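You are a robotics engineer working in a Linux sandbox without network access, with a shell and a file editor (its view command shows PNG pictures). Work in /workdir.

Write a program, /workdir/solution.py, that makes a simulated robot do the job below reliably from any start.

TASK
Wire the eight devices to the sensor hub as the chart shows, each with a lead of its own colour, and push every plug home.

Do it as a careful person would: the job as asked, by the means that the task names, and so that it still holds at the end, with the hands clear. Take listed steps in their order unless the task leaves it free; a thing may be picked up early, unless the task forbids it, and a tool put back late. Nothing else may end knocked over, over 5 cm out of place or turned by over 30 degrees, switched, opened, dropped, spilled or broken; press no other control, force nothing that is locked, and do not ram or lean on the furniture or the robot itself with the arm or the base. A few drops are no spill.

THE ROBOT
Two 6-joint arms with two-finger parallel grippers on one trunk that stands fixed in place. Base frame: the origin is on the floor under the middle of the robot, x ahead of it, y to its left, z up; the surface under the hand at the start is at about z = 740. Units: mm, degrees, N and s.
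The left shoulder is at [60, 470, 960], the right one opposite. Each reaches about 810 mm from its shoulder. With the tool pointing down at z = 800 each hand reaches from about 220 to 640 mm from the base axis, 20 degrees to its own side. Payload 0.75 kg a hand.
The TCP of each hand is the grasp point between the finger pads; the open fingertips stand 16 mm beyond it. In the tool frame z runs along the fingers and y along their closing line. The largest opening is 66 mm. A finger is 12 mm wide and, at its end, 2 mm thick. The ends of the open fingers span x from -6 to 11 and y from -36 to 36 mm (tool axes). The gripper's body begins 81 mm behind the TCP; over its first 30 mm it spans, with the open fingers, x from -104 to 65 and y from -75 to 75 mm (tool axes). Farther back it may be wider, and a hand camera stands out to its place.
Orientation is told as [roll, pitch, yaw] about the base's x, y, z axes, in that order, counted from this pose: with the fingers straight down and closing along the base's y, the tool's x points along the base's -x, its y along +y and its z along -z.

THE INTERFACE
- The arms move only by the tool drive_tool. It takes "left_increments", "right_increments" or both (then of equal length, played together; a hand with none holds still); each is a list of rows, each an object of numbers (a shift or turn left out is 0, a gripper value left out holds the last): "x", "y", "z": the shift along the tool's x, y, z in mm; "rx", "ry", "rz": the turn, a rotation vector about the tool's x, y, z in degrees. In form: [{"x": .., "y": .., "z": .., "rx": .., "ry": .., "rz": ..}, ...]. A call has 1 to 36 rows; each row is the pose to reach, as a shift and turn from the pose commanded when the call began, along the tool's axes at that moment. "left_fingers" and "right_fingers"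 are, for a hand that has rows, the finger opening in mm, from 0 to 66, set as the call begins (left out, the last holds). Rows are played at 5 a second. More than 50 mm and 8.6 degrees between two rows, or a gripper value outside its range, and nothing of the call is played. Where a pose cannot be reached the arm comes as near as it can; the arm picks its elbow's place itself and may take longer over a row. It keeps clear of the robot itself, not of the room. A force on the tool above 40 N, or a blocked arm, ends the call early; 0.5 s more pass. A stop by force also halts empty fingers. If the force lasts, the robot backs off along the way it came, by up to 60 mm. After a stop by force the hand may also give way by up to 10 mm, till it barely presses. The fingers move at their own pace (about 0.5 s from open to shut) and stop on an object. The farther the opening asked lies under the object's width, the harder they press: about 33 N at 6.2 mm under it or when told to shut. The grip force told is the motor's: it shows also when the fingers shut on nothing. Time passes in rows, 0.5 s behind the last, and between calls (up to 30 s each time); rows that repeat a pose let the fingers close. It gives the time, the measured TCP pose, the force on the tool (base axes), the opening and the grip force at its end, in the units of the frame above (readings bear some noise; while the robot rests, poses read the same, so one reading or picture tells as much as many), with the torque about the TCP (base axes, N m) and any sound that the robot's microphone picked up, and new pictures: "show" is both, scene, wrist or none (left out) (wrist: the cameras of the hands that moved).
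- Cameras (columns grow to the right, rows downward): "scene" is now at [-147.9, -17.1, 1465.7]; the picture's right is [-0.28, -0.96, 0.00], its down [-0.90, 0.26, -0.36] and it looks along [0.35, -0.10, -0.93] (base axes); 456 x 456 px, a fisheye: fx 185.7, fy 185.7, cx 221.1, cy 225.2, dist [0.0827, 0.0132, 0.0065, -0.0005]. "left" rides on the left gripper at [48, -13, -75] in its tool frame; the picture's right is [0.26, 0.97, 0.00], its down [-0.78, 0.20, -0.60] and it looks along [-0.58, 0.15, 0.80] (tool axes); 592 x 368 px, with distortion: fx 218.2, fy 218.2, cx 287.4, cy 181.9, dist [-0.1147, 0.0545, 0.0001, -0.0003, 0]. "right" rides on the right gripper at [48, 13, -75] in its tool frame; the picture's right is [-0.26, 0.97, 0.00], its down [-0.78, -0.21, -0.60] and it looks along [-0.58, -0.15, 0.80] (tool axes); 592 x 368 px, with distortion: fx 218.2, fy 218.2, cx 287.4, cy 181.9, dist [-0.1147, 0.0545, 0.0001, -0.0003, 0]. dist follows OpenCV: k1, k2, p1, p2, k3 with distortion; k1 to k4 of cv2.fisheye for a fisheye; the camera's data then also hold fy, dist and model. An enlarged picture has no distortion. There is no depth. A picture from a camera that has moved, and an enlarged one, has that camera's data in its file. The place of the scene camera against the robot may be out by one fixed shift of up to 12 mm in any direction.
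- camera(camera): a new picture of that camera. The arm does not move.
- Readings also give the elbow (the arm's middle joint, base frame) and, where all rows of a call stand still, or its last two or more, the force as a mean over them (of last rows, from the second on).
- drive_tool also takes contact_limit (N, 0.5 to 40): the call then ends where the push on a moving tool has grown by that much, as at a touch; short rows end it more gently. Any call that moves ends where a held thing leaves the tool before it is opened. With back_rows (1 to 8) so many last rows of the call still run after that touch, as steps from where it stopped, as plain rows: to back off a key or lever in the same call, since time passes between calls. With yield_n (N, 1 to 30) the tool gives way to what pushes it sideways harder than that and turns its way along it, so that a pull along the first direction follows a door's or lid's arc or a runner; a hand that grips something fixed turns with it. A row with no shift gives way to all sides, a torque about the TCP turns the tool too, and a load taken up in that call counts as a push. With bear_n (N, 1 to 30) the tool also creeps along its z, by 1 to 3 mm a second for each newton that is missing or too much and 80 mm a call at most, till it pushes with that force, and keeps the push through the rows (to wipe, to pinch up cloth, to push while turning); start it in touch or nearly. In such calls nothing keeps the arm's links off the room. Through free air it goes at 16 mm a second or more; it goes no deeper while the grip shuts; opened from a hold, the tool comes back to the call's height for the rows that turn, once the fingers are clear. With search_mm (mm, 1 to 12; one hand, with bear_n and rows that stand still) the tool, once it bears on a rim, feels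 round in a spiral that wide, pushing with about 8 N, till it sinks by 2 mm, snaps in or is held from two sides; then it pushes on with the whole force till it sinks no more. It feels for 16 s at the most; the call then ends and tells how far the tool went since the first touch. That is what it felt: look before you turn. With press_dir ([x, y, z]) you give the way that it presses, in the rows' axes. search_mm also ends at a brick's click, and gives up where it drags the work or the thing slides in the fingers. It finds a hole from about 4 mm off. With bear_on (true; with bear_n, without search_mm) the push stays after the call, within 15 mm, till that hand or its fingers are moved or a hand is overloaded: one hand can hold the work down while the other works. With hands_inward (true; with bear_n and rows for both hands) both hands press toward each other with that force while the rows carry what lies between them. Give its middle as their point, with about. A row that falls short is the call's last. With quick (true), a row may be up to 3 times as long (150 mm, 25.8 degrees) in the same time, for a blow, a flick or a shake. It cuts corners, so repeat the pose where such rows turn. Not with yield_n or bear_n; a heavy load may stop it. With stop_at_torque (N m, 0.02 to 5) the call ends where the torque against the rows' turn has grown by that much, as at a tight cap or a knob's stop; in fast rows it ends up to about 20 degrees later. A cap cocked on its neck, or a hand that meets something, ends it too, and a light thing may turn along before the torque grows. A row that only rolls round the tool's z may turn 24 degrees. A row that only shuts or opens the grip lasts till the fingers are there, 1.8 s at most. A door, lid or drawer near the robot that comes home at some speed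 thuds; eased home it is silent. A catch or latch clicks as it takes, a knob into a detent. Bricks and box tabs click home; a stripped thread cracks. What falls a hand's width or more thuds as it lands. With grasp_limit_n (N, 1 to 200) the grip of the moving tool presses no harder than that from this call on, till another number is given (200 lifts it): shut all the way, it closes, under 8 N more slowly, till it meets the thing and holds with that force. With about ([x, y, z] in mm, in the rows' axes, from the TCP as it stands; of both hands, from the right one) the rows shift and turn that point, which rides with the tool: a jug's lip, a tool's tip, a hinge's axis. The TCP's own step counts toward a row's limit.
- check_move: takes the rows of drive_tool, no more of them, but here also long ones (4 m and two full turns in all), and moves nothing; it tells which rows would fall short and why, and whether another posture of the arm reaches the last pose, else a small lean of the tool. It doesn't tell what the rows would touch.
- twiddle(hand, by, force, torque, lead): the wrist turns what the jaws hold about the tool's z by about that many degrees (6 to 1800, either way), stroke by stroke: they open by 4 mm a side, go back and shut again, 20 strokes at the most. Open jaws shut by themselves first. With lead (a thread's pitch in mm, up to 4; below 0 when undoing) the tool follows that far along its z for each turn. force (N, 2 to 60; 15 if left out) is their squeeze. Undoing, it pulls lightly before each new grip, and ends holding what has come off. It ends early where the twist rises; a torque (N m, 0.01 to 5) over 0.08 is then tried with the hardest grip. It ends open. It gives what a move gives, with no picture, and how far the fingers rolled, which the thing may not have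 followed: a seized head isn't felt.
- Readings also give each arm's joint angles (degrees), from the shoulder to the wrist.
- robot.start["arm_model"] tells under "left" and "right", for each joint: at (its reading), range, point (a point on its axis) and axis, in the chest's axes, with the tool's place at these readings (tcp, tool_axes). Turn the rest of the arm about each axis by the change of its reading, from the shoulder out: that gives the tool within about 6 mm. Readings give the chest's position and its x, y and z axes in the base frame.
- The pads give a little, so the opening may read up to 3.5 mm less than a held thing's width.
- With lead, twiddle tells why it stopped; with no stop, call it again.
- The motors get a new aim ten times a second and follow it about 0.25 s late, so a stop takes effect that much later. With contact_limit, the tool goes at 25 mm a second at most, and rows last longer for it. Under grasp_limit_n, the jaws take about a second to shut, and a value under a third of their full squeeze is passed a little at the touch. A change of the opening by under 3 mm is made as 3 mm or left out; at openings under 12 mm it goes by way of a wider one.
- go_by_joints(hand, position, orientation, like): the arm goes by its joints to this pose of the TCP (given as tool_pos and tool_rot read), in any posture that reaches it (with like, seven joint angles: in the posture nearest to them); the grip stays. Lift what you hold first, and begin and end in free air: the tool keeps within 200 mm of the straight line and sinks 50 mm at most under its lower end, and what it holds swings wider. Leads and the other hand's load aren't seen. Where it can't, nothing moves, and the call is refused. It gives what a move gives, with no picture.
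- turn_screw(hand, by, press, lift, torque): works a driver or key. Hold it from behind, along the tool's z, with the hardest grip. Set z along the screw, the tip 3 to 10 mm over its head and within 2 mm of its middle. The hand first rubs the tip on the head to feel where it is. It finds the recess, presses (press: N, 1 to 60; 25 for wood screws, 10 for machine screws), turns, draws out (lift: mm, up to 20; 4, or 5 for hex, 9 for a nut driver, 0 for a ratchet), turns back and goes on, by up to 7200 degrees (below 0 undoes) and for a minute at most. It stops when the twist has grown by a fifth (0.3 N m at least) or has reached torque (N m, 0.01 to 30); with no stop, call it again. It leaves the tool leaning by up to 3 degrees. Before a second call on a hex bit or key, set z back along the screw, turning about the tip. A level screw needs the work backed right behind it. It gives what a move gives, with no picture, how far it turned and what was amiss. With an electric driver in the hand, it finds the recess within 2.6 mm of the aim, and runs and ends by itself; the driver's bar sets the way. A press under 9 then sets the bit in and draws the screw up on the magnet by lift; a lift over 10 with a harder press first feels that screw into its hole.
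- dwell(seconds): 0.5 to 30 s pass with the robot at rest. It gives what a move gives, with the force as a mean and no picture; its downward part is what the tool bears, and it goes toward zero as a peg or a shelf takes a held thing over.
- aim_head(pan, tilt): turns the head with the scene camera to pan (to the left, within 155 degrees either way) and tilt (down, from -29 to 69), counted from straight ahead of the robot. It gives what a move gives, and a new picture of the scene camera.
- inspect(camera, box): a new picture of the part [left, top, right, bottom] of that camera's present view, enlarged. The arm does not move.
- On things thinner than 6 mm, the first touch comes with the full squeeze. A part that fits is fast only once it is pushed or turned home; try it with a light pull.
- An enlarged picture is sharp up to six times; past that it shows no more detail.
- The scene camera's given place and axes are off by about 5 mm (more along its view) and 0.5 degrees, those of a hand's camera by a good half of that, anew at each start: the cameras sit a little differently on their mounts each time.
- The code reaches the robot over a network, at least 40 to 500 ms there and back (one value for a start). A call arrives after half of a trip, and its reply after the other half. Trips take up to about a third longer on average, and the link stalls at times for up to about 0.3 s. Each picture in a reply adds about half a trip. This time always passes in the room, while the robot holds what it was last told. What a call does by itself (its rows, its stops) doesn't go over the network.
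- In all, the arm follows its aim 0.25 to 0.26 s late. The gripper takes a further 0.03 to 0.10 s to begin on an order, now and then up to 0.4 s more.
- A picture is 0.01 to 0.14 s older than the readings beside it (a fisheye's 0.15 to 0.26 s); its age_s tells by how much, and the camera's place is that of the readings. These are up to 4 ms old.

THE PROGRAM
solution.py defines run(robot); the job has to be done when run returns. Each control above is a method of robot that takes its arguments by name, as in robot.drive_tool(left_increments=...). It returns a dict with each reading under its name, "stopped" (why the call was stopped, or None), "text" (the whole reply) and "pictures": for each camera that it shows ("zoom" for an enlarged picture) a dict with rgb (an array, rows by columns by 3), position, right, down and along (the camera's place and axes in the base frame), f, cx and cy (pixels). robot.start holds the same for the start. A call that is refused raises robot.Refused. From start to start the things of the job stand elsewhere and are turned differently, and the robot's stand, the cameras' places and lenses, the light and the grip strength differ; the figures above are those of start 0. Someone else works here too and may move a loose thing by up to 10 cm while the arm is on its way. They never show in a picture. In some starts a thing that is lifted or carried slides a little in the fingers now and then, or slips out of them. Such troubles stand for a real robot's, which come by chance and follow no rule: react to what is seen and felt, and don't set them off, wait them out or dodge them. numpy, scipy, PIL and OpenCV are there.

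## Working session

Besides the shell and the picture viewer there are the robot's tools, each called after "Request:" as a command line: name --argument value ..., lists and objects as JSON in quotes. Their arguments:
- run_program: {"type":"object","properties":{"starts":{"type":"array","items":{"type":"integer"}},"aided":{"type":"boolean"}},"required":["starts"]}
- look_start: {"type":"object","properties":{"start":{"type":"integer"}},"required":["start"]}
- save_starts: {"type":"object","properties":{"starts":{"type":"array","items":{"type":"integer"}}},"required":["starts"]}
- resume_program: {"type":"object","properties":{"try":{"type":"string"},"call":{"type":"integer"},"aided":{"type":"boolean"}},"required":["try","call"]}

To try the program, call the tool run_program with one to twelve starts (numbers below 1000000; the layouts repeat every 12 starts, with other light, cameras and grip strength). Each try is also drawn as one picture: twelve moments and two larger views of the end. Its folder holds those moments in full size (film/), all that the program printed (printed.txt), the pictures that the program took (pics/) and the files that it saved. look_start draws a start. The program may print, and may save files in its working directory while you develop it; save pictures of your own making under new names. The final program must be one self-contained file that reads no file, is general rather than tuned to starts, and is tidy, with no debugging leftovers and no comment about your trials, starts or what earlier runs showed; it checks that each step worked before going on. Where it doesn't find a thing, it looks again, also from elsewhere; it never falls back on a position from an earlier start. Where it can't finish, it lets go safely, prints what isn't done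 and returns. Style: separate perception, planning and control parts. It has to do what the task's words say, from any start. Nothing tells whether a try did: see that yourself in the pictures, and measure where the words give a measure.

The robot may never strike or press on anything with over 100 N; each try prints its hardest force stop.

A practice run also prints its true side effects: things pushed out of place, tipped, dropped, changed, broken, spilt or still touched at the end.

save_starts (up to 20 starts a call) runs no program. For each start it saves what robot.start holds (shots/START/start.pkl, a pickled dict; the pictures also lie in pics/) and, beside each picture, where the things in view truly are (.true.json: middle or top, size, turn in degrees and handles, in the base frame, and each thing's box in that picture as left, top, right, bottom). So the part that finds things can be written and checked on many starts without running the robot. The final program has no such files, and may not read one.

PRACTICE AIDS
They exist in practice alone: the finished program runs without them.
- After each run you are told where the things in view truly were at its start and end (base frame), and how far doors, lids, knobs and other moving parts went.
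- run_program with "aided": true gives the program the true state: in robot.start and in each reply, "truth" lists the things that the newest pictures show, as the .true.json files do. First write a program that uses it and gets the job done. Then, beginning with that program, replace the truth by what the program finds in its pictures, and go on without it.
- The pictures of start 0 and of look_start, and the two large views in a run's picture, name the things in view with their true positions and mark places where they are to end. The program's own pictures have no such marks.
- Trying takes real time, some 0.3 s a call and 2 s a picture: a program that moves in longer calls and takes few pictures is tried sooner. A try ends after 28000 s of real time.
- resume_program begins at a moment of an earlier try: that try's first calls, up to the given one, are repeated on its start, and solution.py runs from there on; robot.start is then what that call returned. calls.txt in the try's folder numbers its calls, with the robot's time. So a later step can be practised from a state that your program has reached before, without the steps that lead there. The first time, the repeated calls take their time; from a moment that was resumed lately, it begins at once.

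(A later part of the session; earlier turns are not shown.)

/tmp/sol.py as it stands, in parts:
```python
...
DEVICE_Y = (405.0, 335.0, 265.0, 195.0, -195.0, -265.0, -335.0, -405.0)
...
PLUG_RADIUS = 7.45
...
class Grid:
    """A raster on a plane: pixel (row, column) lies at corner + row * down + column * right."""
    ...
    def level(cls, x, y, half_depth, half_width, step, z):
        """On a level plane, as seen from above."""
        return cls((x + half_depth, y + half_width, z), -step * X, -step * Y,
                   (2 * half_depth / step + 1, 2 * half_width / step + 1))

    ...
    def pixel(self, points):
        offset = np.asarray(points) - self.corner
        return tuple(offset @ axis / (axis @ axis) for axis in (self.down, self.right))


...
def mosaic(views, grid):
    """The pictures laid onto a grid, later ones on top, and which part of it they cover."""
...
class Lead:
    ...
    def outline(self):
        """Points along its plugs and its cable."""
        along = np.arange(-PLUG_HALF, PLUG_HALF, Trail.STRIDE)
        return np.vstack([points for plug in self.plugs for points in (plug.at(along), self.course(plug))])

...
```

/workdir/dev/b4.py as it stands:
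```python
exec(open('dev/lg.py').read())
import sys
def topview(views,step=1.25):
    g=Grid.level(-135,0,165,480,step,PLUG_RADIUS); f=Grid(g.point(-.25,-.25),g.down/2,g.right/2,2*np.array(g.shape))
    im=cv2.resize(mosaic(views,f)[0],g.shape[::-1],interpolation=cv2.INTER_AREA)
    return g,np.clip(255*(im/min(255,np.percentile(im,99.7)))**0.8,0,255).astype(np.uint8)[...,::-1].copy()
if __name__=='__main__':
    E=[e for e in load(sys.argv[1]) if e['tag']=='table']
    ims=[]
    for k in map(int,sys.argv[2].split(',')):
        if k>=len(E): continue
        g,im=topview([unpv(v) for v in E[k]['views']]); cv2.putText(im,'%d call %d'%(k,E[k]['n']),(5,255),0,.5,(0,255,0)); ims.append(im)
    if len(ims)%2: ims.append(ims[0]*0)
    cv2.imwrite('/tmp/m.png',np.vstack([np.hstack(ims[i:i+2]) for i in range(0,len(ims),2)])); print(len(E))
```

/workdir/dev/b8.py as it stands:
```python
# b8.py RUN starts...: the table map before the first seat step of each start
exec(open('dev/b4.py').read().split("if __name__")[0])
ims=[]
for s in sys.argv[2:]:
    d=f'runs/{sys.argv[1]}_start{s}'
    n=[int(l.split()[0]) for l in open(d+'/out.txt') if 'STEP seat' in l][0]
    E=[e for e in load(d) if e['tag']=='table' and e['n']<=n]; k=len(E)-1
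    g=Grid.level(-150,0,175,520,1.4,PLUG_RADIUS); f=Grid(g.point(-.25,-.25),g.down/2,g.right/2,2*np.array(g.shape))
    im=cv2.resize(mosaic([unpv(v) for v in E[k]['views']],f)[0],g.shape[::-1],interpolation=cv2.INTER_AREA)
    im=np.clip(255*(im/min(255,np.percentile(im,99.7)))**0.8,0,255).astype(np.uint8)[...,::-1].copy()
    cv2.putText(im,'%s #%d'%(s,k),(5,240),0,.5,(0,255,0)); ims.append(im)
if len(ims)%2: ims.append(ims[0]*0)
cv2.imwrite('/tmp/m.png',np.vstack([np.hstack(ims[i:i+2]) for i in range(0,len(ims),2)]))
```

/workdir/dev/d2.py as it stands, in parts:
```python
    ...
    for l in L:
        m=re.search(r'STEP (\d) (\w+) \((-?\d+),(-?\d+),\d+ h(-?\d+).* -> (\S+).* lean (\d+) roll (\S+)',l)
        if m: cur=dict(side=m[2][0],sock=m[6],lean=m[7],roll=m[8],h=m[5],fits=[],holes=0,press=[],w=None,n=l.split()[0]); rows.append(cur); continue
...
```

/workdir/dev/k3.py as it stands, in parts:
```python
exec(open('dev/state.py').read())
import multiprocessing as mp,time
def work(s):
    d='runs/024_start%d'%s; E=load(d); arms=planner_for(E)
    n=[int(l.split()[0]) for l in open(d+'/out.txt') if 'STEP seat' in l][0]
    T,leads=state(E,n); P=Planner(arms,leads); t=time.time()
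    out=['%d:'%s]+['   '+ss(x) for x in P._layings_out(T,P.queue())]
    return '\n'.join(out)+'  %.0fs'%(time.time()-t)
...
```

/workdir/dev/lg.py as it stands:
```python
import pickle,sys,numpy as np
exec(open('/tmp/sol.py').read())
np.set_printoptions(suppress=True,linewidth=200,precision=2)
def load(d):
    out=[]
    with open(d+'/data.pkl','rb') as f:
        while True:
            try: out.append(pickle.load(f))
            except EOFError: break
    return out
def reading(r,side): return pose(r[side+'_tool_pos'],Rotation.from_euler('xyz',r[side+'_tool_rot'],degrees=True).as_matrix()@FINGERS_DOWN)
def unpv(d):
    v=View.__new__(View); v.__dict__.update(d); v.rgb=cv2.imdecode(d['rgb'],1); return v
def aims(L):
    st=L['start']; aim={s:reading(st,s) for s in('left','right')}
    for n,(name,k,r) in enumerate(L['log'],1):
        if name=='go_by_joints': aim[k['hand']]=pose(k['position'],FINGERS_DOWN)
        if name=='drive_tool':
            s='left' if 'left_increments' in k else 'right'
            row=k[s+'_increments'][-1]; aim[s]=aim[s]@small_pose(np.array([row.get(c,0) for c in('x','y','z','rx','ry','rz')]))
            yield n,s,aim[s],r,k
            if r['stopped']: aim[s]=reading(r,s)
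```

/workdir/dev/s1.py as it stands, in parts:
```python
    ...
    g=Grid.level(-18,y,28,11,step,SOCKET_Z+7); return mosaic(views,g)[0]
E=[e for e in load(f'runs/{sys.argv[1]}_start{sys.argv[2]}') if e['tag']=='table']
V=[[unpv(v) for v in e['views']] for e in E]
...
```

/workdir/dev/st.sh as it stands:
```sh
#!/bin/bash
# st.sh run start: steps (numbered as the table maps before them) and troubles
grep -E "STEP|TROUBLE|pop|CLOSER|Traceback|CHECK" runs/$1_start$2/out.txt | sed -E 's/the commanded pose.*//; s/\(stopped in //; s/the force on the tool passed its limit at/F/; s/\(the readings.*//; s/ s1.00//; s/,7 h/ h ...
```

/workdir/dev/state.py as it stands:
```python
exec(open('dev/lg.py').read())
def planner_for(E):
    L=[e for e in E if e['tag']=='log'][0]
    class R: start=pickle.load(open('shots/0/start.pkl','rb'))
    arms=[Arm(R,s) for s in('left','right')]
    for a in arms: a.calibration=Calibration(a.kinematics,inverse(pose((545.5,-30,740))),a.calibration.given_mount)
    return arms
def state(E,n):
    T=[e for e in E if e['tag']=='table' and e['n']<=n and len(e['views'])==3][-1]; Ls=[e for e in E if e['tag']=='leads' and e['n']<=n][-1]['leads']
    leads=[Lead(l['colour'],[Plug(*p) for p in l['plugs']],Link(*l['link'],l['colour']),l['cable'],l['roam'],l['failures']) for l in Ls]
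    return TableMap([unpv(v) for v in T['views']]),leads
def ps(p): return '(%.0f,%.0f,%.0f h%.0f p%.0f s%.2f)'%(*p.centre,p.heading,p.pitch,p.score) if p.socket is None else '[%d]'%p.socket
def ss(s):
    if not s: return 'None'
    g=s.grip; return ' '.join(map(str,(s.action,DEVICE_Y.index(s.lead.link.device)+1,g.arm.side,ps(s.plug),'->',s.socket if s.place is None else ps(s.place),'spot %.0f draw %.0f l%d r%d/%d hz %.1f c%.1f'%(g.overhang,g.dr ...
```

View /tmp/a.png

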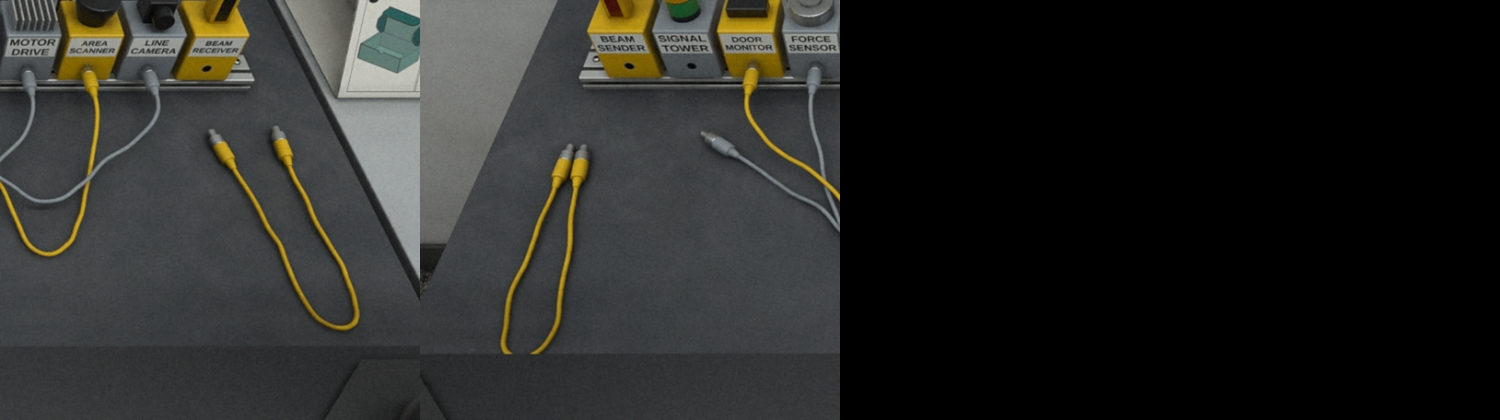

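View /tmp/m.png

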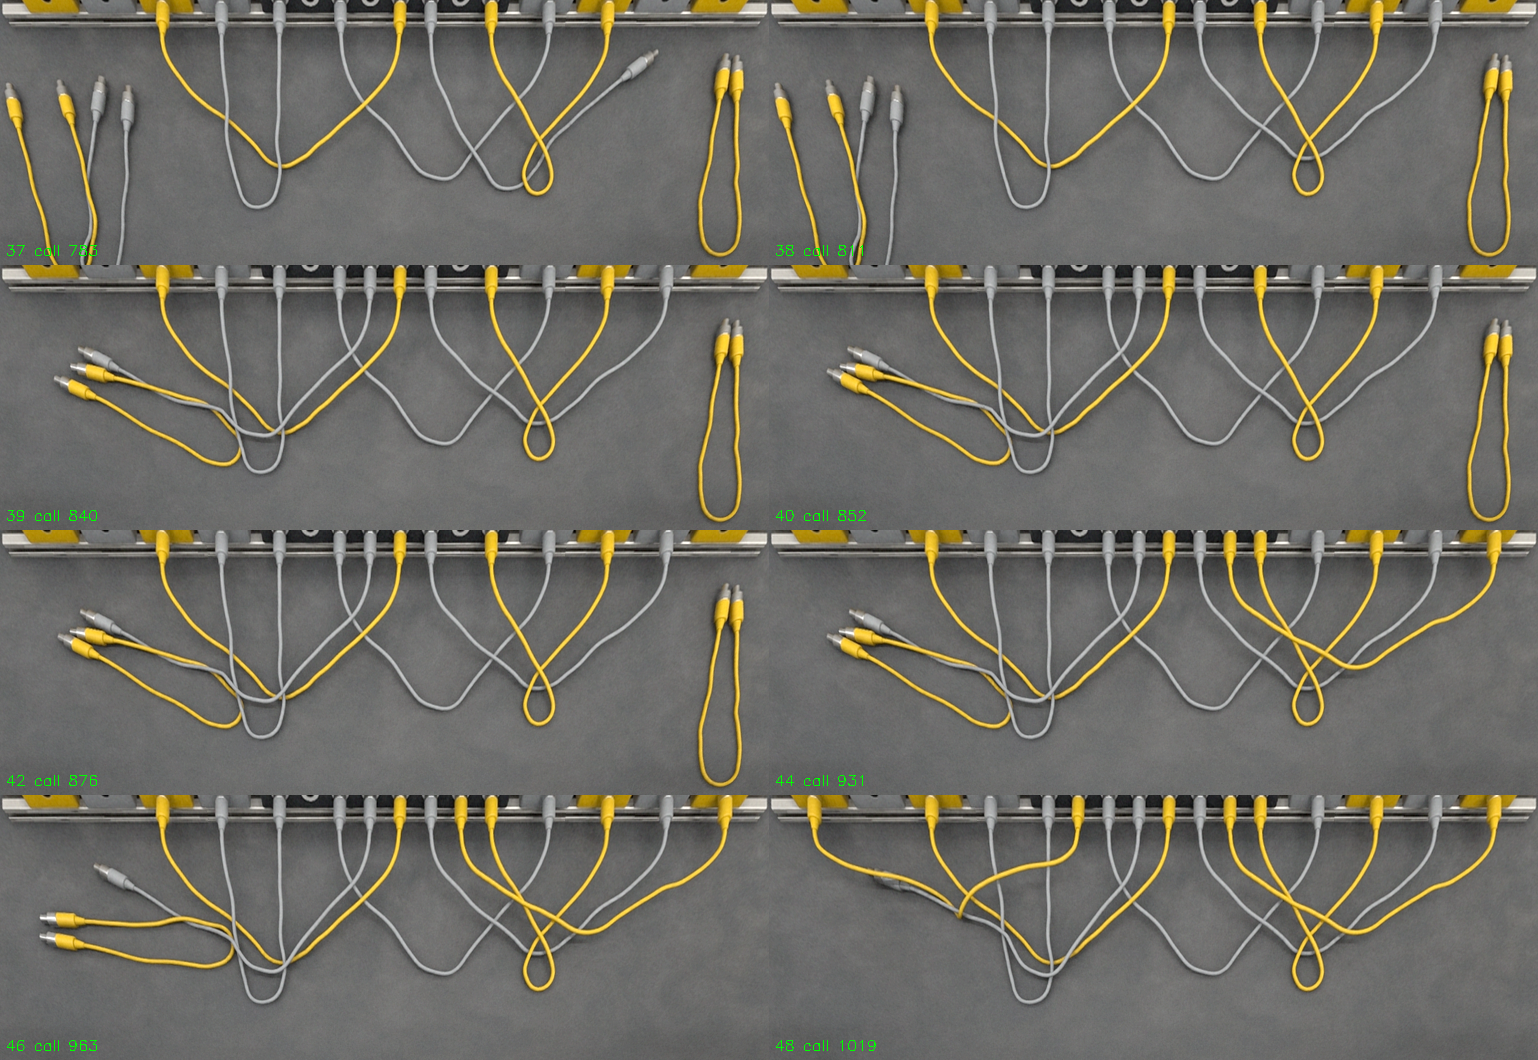

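```bash
cd /workdir && ls runs/025_start57 runs/025_start57/film | head -40; for s in 54 55 57; do echo "== $s"; bash dev/st.sh 025 $s | awk '/seat/{f=1} f' | grep -v -E "seat .* hz 0.0" ; done
```

```text
runs/025_start57:
calls.txt
data.pkl
film
film.png
out.txt
pics
printed.txt
solution.py

runs/025_start57/film:
00_0s.png
01_51s.png
02_113s.png
03_215s.png
04_345s.png
05_558s.png
06_812s.png
07_999s.png
08_1230s.png
09_1596s.png
10_1970s.png
11_2364s.png
== 54
#34 666 seat 6 R(-93,-253 h-8 s0.77) -> -126.0 l25 r0/0 hz 0.3 c0.3
#38 781 lay 7 R(-116,-337 h-12 s0.62) -> (-110,-312 h4) spot 11 draw 0 l10 r0/0 hz 0.2 c3.8
#39 798 drag 7 R(-124,-400 h-11 s0.78) -> (-120,-386 h-1) spot -167 draw 0 l0 r0/0 hz 0.0 c0.5
#40 815 lay 7 R(-120,-403 h-12 s0.74) -> (-120,-376 h-4) spot 11 draw 0 l10 r0/0 hz 1.5 c3.9
#41 834 lay 7 R(-104,-235 h22 s0.59) -> (-90,-320 h-2) spot -71 draw 82 l0 r0/0 hz 0.0 c7.5
#42 854 seat 7 R(-88,-328 h-18 s0.81) -> -54.0 l25 r0/8 hz 2.6 c2.8
#43 882 seat 7 R(-114,-362 h-69 s0.66) -> -335.0 l25 r0/0 hz 0.6 c0.6
     895 TROUBLE a plug has shifted in the fingers
#44 904 lay 7 R(-111,-348 h-72 s0.69) -> (-60,-308 h-44) spot -44 draw 0 l10 r0/0 hz 0.0 c7.6
     926 TROUBLE a plug rests on its tip
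#49 1009 seat 1 L(-100,437 h9 s0.79) -> 90.0 l19 r0/-23 hz 1.4 c3.1
#51 1063 lay 8 R(-33,-350 h-12 s0.55) -> (-60,-404 h-24) spot -71 draw 54 l10 r0/0 hz 0.0 c6.2
     1103 TROUBLE the right arm was stopped row 3 (right hand): F 40 N 
#53 1111 lay 8 R(-114,-352 h-60 s0.89) -> (-140,-404 h-50) spot -22 draw 0 l10 r0/0 hz 0.0 c3.0
#55 1160 push 8 right [-90] -> -90.0 l25 r0/0 hz 0.0 c0.0
== 55
     891 TROUBLE a plug has shifted in the fingers
#43 957 lay 1 L(-26,318 h42 s0.73) -> (-130,404 h50) spot -9 draw 30 l34 r-8/0 hz 3.1 c9.0
     968 TROUBLE the left arm was stopped row 6 (left hand): the held thing left the tool; 
#44 976 lay 1 L(-26,317 h49 s0.70) -> (-130,404 h50) spot -56 draw 30 l26 r0/0 hz 12.0 c16.5
     980 TROUBLE the fingers landed on something
#45 987 lay 1 L(-26,317 h49 s0.70) -> (-130,404 h50) spot -71 draw 102 l18 r0/0 hz 11.1 c17.2
     1009 TROUBLE a plug rests on its tip
     1080 TROUBLE a cable holds the hand back
#50 1090 lay 8 R(-108,-320 h-59 s0.81) -> (-130,-404 h-50) spot 11 draw 0 l0 r8/0 hz 3.2 c8.9
#52 1137 push 3 left [265] -> 265.0 l25 r0/0 hz 0.0 c0.0
#53 1152 push 2 right [18] -> 18.0 l25 r0/29 hz 0.0 c1.5
#54 1167 push 2 left [335] -> 335.0 l25 r0/0 hz 0.0 c0.0
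== 57
     646 TROUBLE a plug has shifted in the fingers
#34 655 lay 1 L(-120,420 h19 s0.84) -> (-110,440 h19) l10 r0/0 hz 0.0 c1.8
#35 674 lay 3 L(-146,270 h21 s0.87) -> (-80,420 h47) l10 r0/0 hz 0.0 c12.3
#36 693 lay 3 L(-154,320 h111 s0.75) -> (-80,260 h7) l26 r0/0 hz 0.1 c5.1
#37 712 drag 2 L(-80,340 h-9 s0.72) -> (-104,306 h-14) spot -174 draw 0 l0 r0/0 hz 0.0 c0.0
#38 729 lay 1 L(-122,443 h29 s0.83) -> (-110,412 h15) l10 r0/0 hz 0.8 c1.0
#39 747 lay 1 L(-105,431 h10 s0.81) -> (-110,452 h12) l10 r0/0 hz 0.0 c0.3
#40 765 lay 1 L(-112,438 h28 s0.72) -> (-100,408 h9) l10 r0/0 hz 0.9 c1.3
#41 785 drag 2 L(-104,341 h9 s0.85) -> (-117,378 h24) spot -174 draw 0 l0 r0/0 hz 0.0 c0.0
#49 998 seat 3 L(-42,274 h9 s0.52) -> -18.0 spot 0 draw 34 l32 r8/-35 hz 1.8 c8.4
     1007 TROUBLE the fingers missed a plug
#50 1014 lay 3 L(-56,272 h18 s0.51) -> (-70,292 h21) spot -107 draw 110 l10 r0/0 hz 0.0 c10.2
#51 1033 lay 3 L(-36,248 h-11 s0.77) -> (-60,300 h23) spot -22 draw 0 l26 r0/0 hz 8.0 c15.7
#52 1053 push 3 left [265] -> 265.0 l25 r0/0 hz 0.0 c0.0
#53 1068 seat 3 L(-36,302 h9 s0.71) -> -18.0 l32 r-8/-35 hz 1.2 c7.3
#54 1096 lay 8 R(-102,-418 h0 s0.86) -> (-100,-480 h-19) l10 r0/0 hz 0.0 c3.6
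#55 1115 lay 8 R(-94,-468 h-19 s0.86) -> (-90,-388 h5) l10 r0/0 hz 0.0 c0.7
#56 1134 lay 8 R(-93,-390 h1 s0.85) -> (-90,-408 h-1) l10 r0/0 hz 0.0 c0.5
```

```bash
cd /workdir && for s in 56 60 61 62 63 64 65; do echo "== $s"; bash dev/st.sh 025 $s | awk '/seat/{f=1} f' | grep -v -E "seat .* hz 0.0" ; done; python dev/b8.py 025 54 55 56 57 58 59 60 61 62 63 64 65
```

```text
== 56
#25 492 seat 4 L(-116,126 h-20 s0.77) -> 195.0 l25 r0/0 hz 0.4 c0.4
#31 654 seat 3 L(-92,270 h30 s0.85) -> -18.0 l28 r0/-35 hz 0.9 c4.9
#41 931 push 5 left [54] -> 54.0 l25 r0/-23 hz 0.0 c1.0
== 60
#32 665 seat 3 L(-78,294 h31 s0.90) -> -18.0 l28 r0/-35 hz 0.3 c3.5
== 61
#28 573 seat 6 R(-126,-212 h-69 s0.80) -> -126.0 l19 r0/0 hz 0.4 c0.8
#39 869 seat 1 L(-84,335 h59 s0.87) -> 405.0 l25 r0/0 hz 8.0 c8.0
     881 TROUBLE a cable holds the hand back
#40 890 push 2 left [335] -> 335.0 l25 r0/0 hz 0.0 c0.0
#41 905 lay 1 L(-75,341 h50 s0.87) -> (-130,404 h50) spot -112 draw 98 l10 r0/0 hz 3.1 c10.1
#43 953 push 5 left [54] -> 54.0 l25 r0/-23 hz 0.0 c0.9
     961 TROUBLE the left arm was stopped row 3 (left hand): F 40 N 
== 62
#33 663 lay 7 R(-112,-332 h0 s0.81) -> (-100,-344 h3) l10 r0/0 hz 0.0 c2.8
== 63
#30 698 lay 1 L(-38,366 h60 s0.72) -> (-90,404 h50) spot -71 draw 98 l18 r8/0 hz 6.8 c14.4
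     727 TROUBLE the fingers missed a plug
     736 TROUBLE a plug is not where it was seen
#33 743 seat 1 L(-78,335 h-30 s0.78) -> 405.0 spot 0 draw 34 l22 r-8/0 hz 2.2 c4.9
     745 TROUBLE a plug is not where it was seen
#34 752 lay 1 L(-78,335 h-30 s0.70) -> (-120,404 h50) spot -22 draw 34 l10 r0/0 hz 0.0 c4.3
     762 TROUBLE the fingers missed a plug
#37 828 seat 1 L(-94,324 h-19 s0.84) -> 405.0 spot 0 draw 34 l25 r8/0 hz 2.0 c5.4
     839 TROUBLE the fingers missed a plug
#38 846 lay 1 L(-90,324 h-18 s0.80) -> (-120,404 h50) spot -22 draw 34 l10 r0/0 hz 0.0 c4.8
#40 892 push 2 left [335] -> 335.0 l25 r0/0 hz 0.0 c0.0
== 64
== 65
#35 740 seat 6 R(-112,-283 h-22 s0.75) -> -265.0 l25 r0/0 hz 4.0 c4.0
#38 822 seat 7 R(-112,-384 h-71 s0.76) -> -54.0 l25 r0/8 hz 0.3 c0.4
```

View /tmp/m.png

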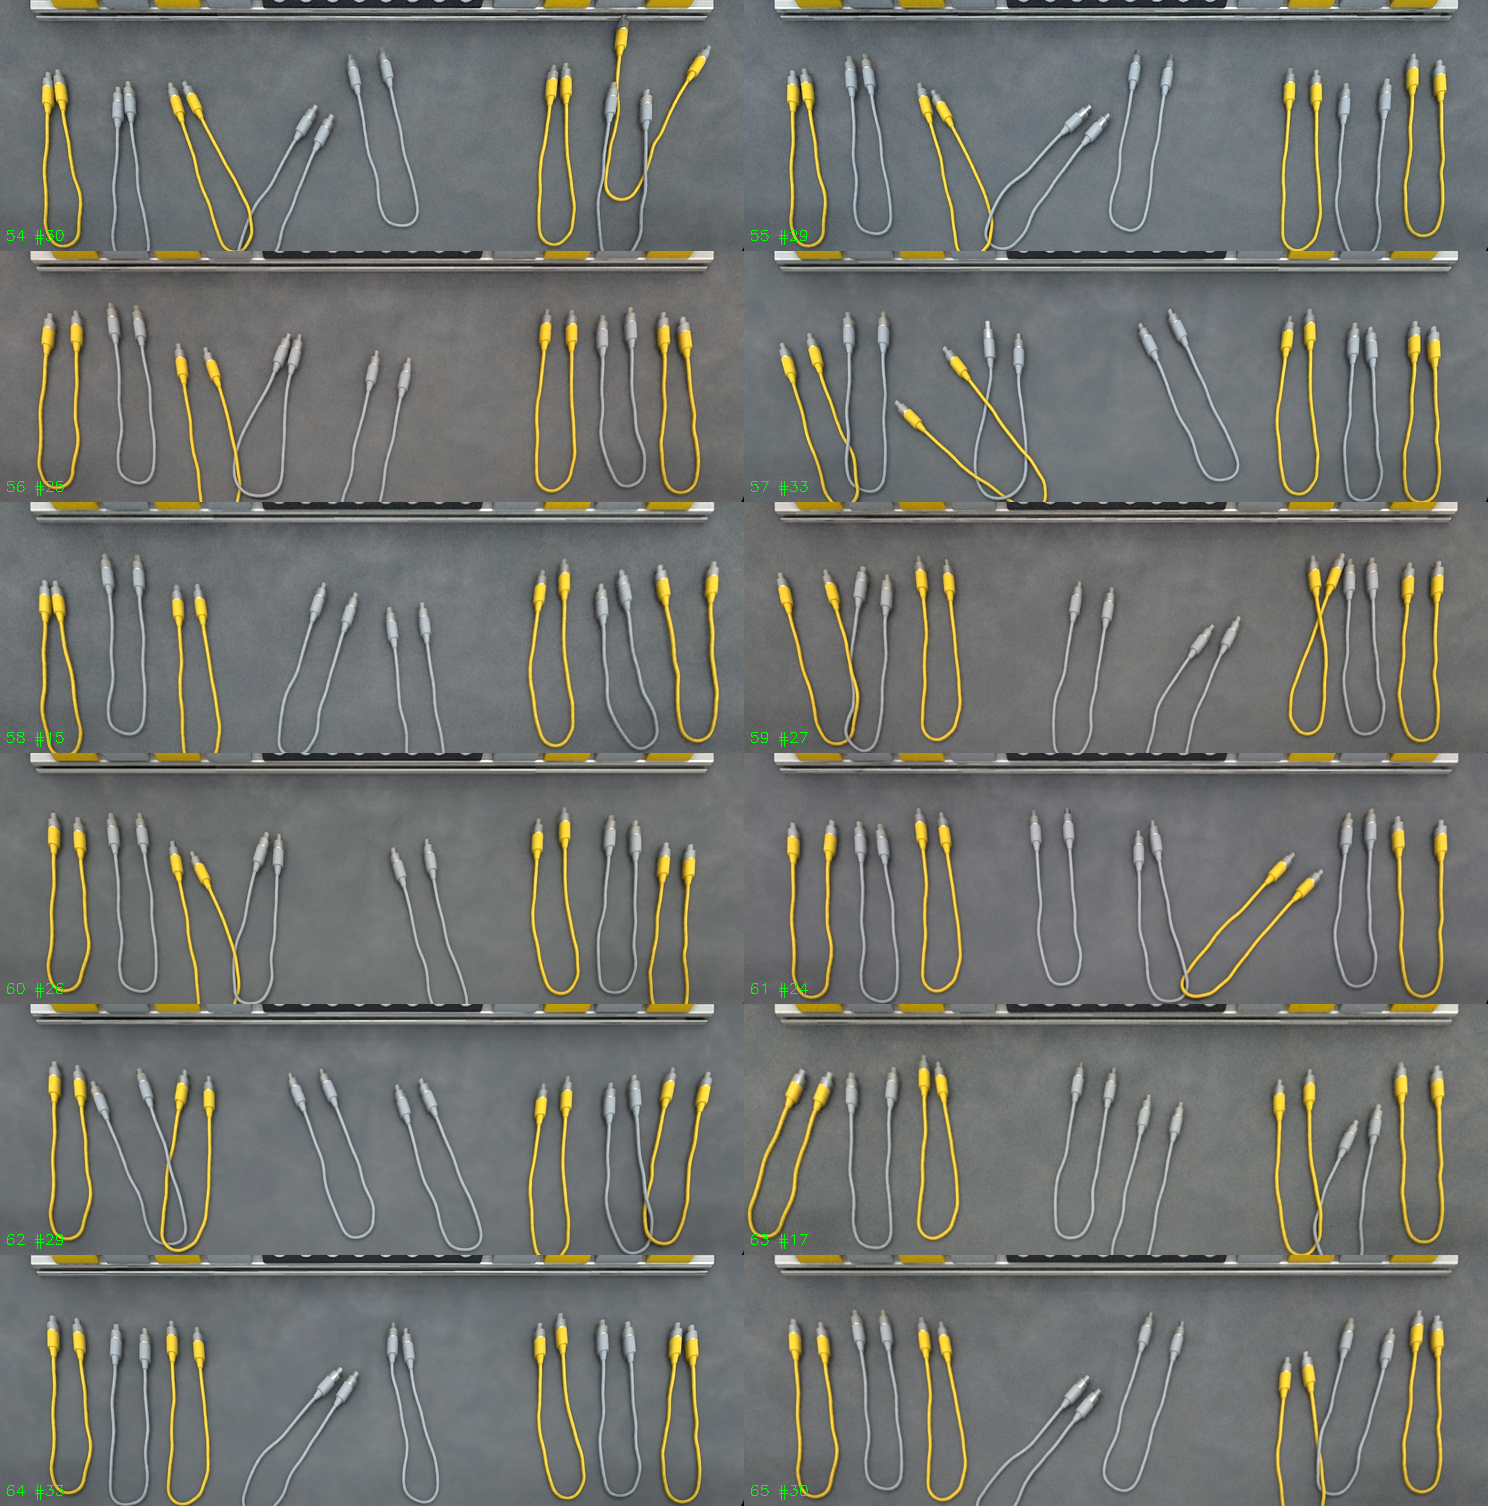

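```bash
cd /workdir && cat > dev/b9.py <<'EOF'
# b9.py RUN start first last ycentre: a part of consecutive table maps, with the step drawn in
exec(open('dev/lg.py').read())
import re
d=f'runs/{sys.argv[1]}_start{sys.argv[2]}'; E=[e for e in load(d) if e['tag']=='table' and len(e['views'])==3]
S=[l for l in open(d+'/out.txt') if 'STEP' in l]; ims=[]; yc=float(sys.argv[4])
for k in map(int,sys.argv[3].split(',')):
    if k>=len(S): continue
    n=int(S[k].split()[0]); e=[e for e in E if e['n']<=n][-1]
    g=Grid.level(-175,yc,170,165,0.9,PLUG_RADIUS)
    im=mosaic([unpv(v) for v in e['views']],g)[0]
    im=np.clip(255*(im/min(255,np.percentile(im,99.7)))**0.8,0,255).astype(np.uint8)[...,::-1].copy()
    P=re.findall(r'\((-?\d+),(-?\d+),',S[k]); px=[tuple(int(v) for v in g.pixel(np.array([float(a),float(b),0]))[::-1]) for a,b in P]
    cv2.circle(im,px[0],4,(0,0,255),-1)
    if len(px)>1: cv2.arrowedLine(im,px[0],px[1],(0,0,255),1)
    w=S[k].split(); cv2.putText(im,'#%d %s %s sp%s'%(k,w[3],w[4],w[w.index('spot')+1]),(5,15),0,.5,(0,255,0)); ims.append(im)
while len(ims)%4: ims.append(ims[0]*0)
cv2.imwrite('/tmp/m.png',np.vstack([np.hstack(ims[i:i+4]) for i in range(0,len(ims),4)]))
EOF
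bash dev/st.sh 025 55 | head -30; python dev/b9.py 025 55 5,6,7,8,9,10,11,12,13,14,15,16 180
```

```text
#0 48 lay 1 L(-112,410 h-0 s0.82) -> (-110,452 h11) l10 r0/0 hz 0.0 c0.3
#1 66 lay 1 L(-96,380 h-1 s0.86) -> (-100,412 h10) l10 r0/0 hz 0.0 c0.4
#2 84 drag 2 L(-69,272 h-19 s0.76) -> (-94,382 h1) spot -175 draw 0 l0 r0/0 hz 0.0 c0.0
#3 100 lay 2 L(-105,251 h-30 s0.69) -> (-80,368 h4) l18 r0/0 hz 1.0 c1.7
#4 118 drag 1 L(-93,444 h10 s0.84) -> (-105,486 h12) spot -175 draw 0 l0 r0/0 hz 0.0 c0.0
#5 136 lay 2 L(-110,232 h-22 s0.75) -> (-90,324 h2) l10 r0/0 hz 0.0 c0.3
#6 154 drag 3 L(-60,166 h0 s0.87) -> (-99,291 h-0) spot -175 draw 0 l0 r0/0 hz 0.0 c0.0
#7 171 lay 2 L(-87,326 h9 s0.85) -> (-100,388 h19) l10 r0/0 hz 0.0 c2.4
#8 190 lay 2 L(-94,392 h30 s0.83) -> (-80,304 h-4) l18 r0/0 hz 0.0 c0.6
#9 208 lay 2 L(-76,346 h-0 s0.82) -> (-80,368 h3) l18 r0/0 hz 0.0 c0.9
#10 226 drag 3 L(-98,216 h-21 s0.84) -> (-101,259 h-12) spot -175 draw 0 l0 r0/0 hz 0.0 c0.0
#11 244 drag 3 L(-99,221 h-21 s0.86) -> (-99,275 h-8) spot -175 draw 0 l0 r0/0 hz 0.0 c0.0
#12 261 lay 3 L(-106,221 h-30 s0.83) -> (-100,280 h1) l10 r0/0 hz 0.0 c0.3
#13 279 lay 3 L(-114,150 h-29 s0.81) -> (-100,240 h2) l10 r0/0 hz 0.0 c0.5
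#14 297 drag 4 L(-166,26 h-59 s0.74) -> (-118,149 h-3) spot -175 draw 0 l0 r0/0 hz 0.0 c0.0
#15 313 drag 8 R(-99,-390 h-9 s0.77) -> (-104,-482 h-12) spot -175 draw 0 l0 r0/0 hz 0.0 c0.0
     321 TROUBLE the right arm was stopped row 1 (right hand): F 40 N 
#16 329 drag 8 R(-104,-386 h-10 s0.86) -> (-104,-465 h-8) spot -183 draw 0 l0 r0/0 hz 0.0 c0.5
#17 348 lay 8 R(-110,-392 h20 s0.82) -> (-100,-452 h-2) l10 r0/0 hz 0.0 c0.3
#18 367 lay 8 R(-105,-372 h12 s0.81) -> (-100,-408 h0) l10 r0/0 hz 0.0 c0.3
#19 386 lay 8 R(-86,-438 h0 s0.84) -> (-90,-452 h-2) l10 r0/0 hz 0.0 c0.7
#20 405 drag 7 R(-148,-292 h-1 s0.73) -> (-148,-373 h1) spot -144 draw 0 l0 r0/0 hz 0.0 c2.0
#21 422 lay 7 R(-135,-307 h13 s0.76) -> (-130,-368 h-7) l10 r0/0 hz 0.0 c0.3
#22 441 lay 7 R(-138,-254 h13 s0.76) -> (-130,-324 h-3) l10 r0/0 hz 0.0 c0.1
#23 460 drag 6 R(-124,-160 h-10 s0.82) -> (-124,-285 h-4) spot -167 draw 0 l0 r0/0 hz 0.0 c0.5
#24 478 lay 2 L(-78,312 h-2 s0.77) -> (-80,344 h8) l18 r0/0 hz 0.0 c2.8
#25 495 lay 6 R(-144,-169 h31 s0.81) -> (-120,-280 h-4) l10 r0/0 hz 0.0 c0.2
#26 514 lay 6 R(-140,-133 h31 s0.85) -> (-120,-236 h-5) l10 r0/0 hz 0.0 c0.3
#27 533 lay 6 R(-102,-264 h0 s0.85) -> (-100,-280 h-4) l10 r0/0 hz 0.0 c0.3
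#28 552 drag 7 R(-112,-361 h-9 s0.71) -> (-114,-396 h-13) spot -175 draw 0 l0 r0/0 hz 0.0 c0.0
```

View /tmp/m.png

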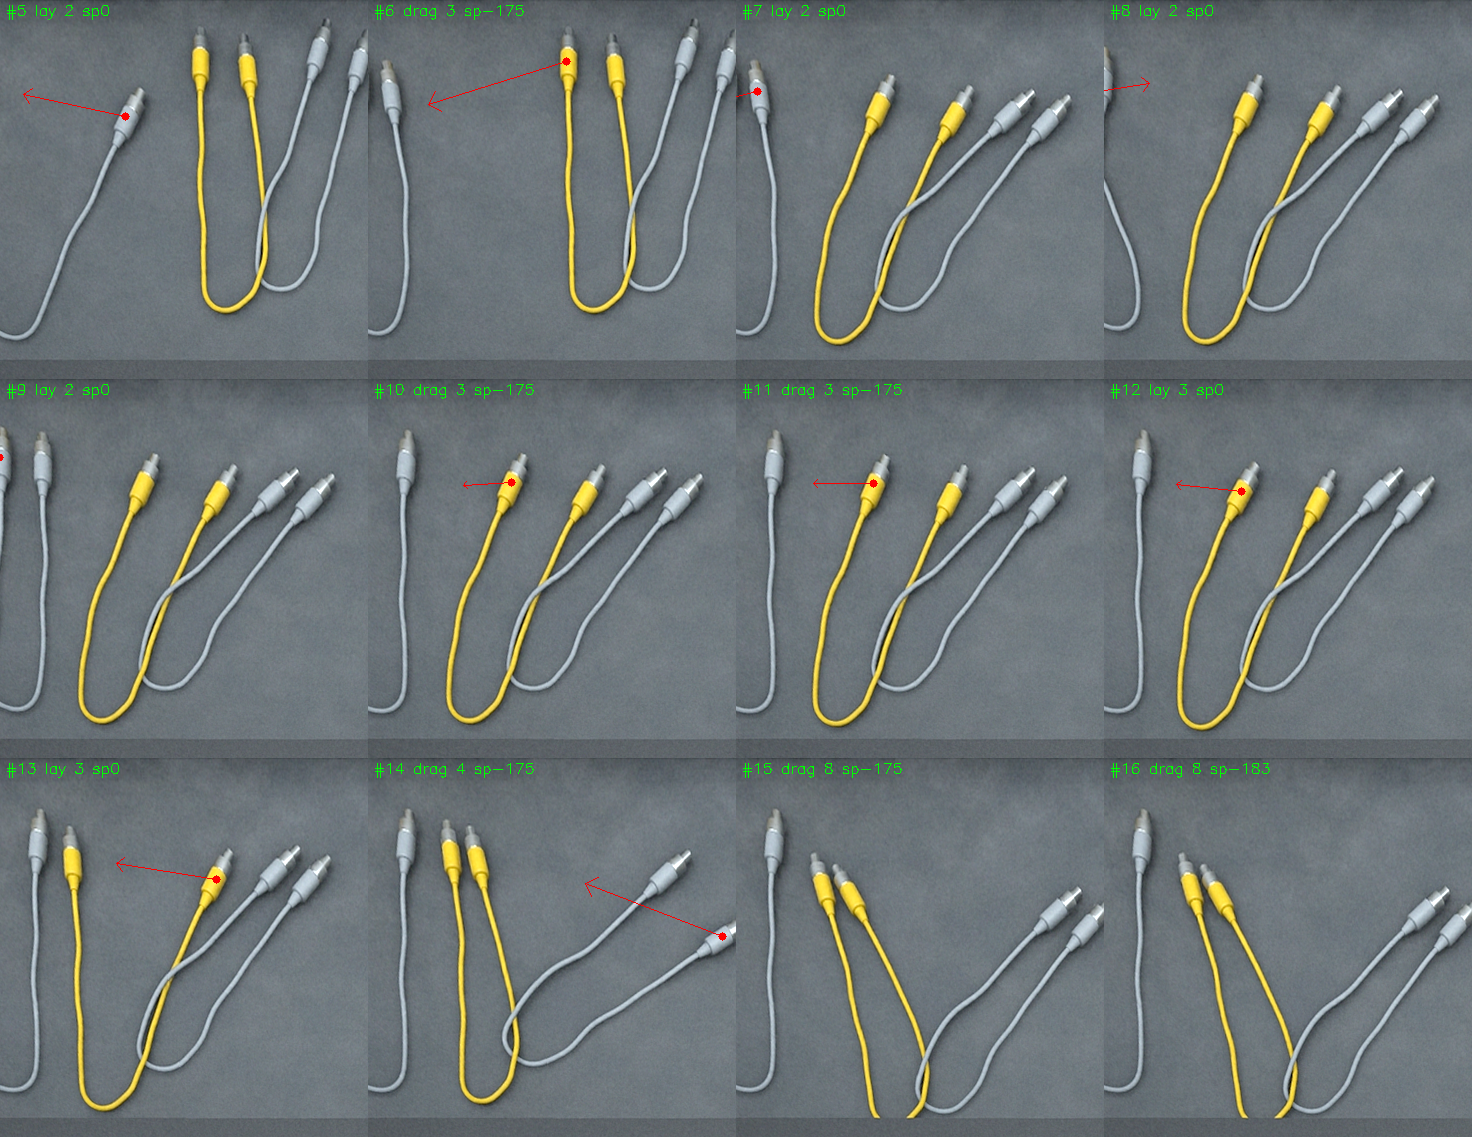

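```bash
cd /workdir && cat > dev/k4.py <<'EOF'
# crops of the places where two leads touch: k4.py RUN first|staged
exec(open('dev/state.py').read())
import multiprocessing as mp
def work(s):
    d='runs/%s_start%d'%(sys.argv[1],s); E=load(d)
    n=[int(l.split()[0]) for l in open(d+'/out.txt') if ('STEP seat' if sys.argv[2]=='staged' else 'STEP') in l][0]
    T,leads=state(E,n); ims=[]
    for a,b in itertools.combinations(sorted(leads,key=lambda l:-l.link.device),2):
        A,B=a.outline(),b.outline(); g=cKDTree(B).query(A)[0]
        if g.min()<6:
            c=A[g<8].mean(0); G=Grid.level(min(max(c[0],-240),-150),c[1],95,62,0.5,PLUG_RADIUS)
            im=mosaic(T.views,G)[0]; im=np.clip(255*(im/min(255,np.percentile(im,99.7)))**0.8,0,255).astype(np.uint8)[...,::-1].copy()
            cv2.putText(im,'%d: %d/%d'%(s,DEVICE_Y.index(a.link.device)+1,DEVICE_Y.index(b.link.device)+1),(5,15),0,.5,(0,255,0)); ims.append(im)
    return ims
with mp.Pool(2) as p: ims=sum(p.map(work,range(int(sys.argv[3]),int(sys.argv[3])+12)),[])
while len(ims)%7: ims.append(ims[0]*0)
cv2.imwrite('/tmp/m.png',np.vstack([np.hstack(ims[i:i+7]) for i in range(0,len(ims),7)]))
EOF
python dev/k4.py 025 first 54; cp /tmp/m.png /tmp/a.png; python dev/k4.py 025 staged 54
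```

```text
(no output)
```

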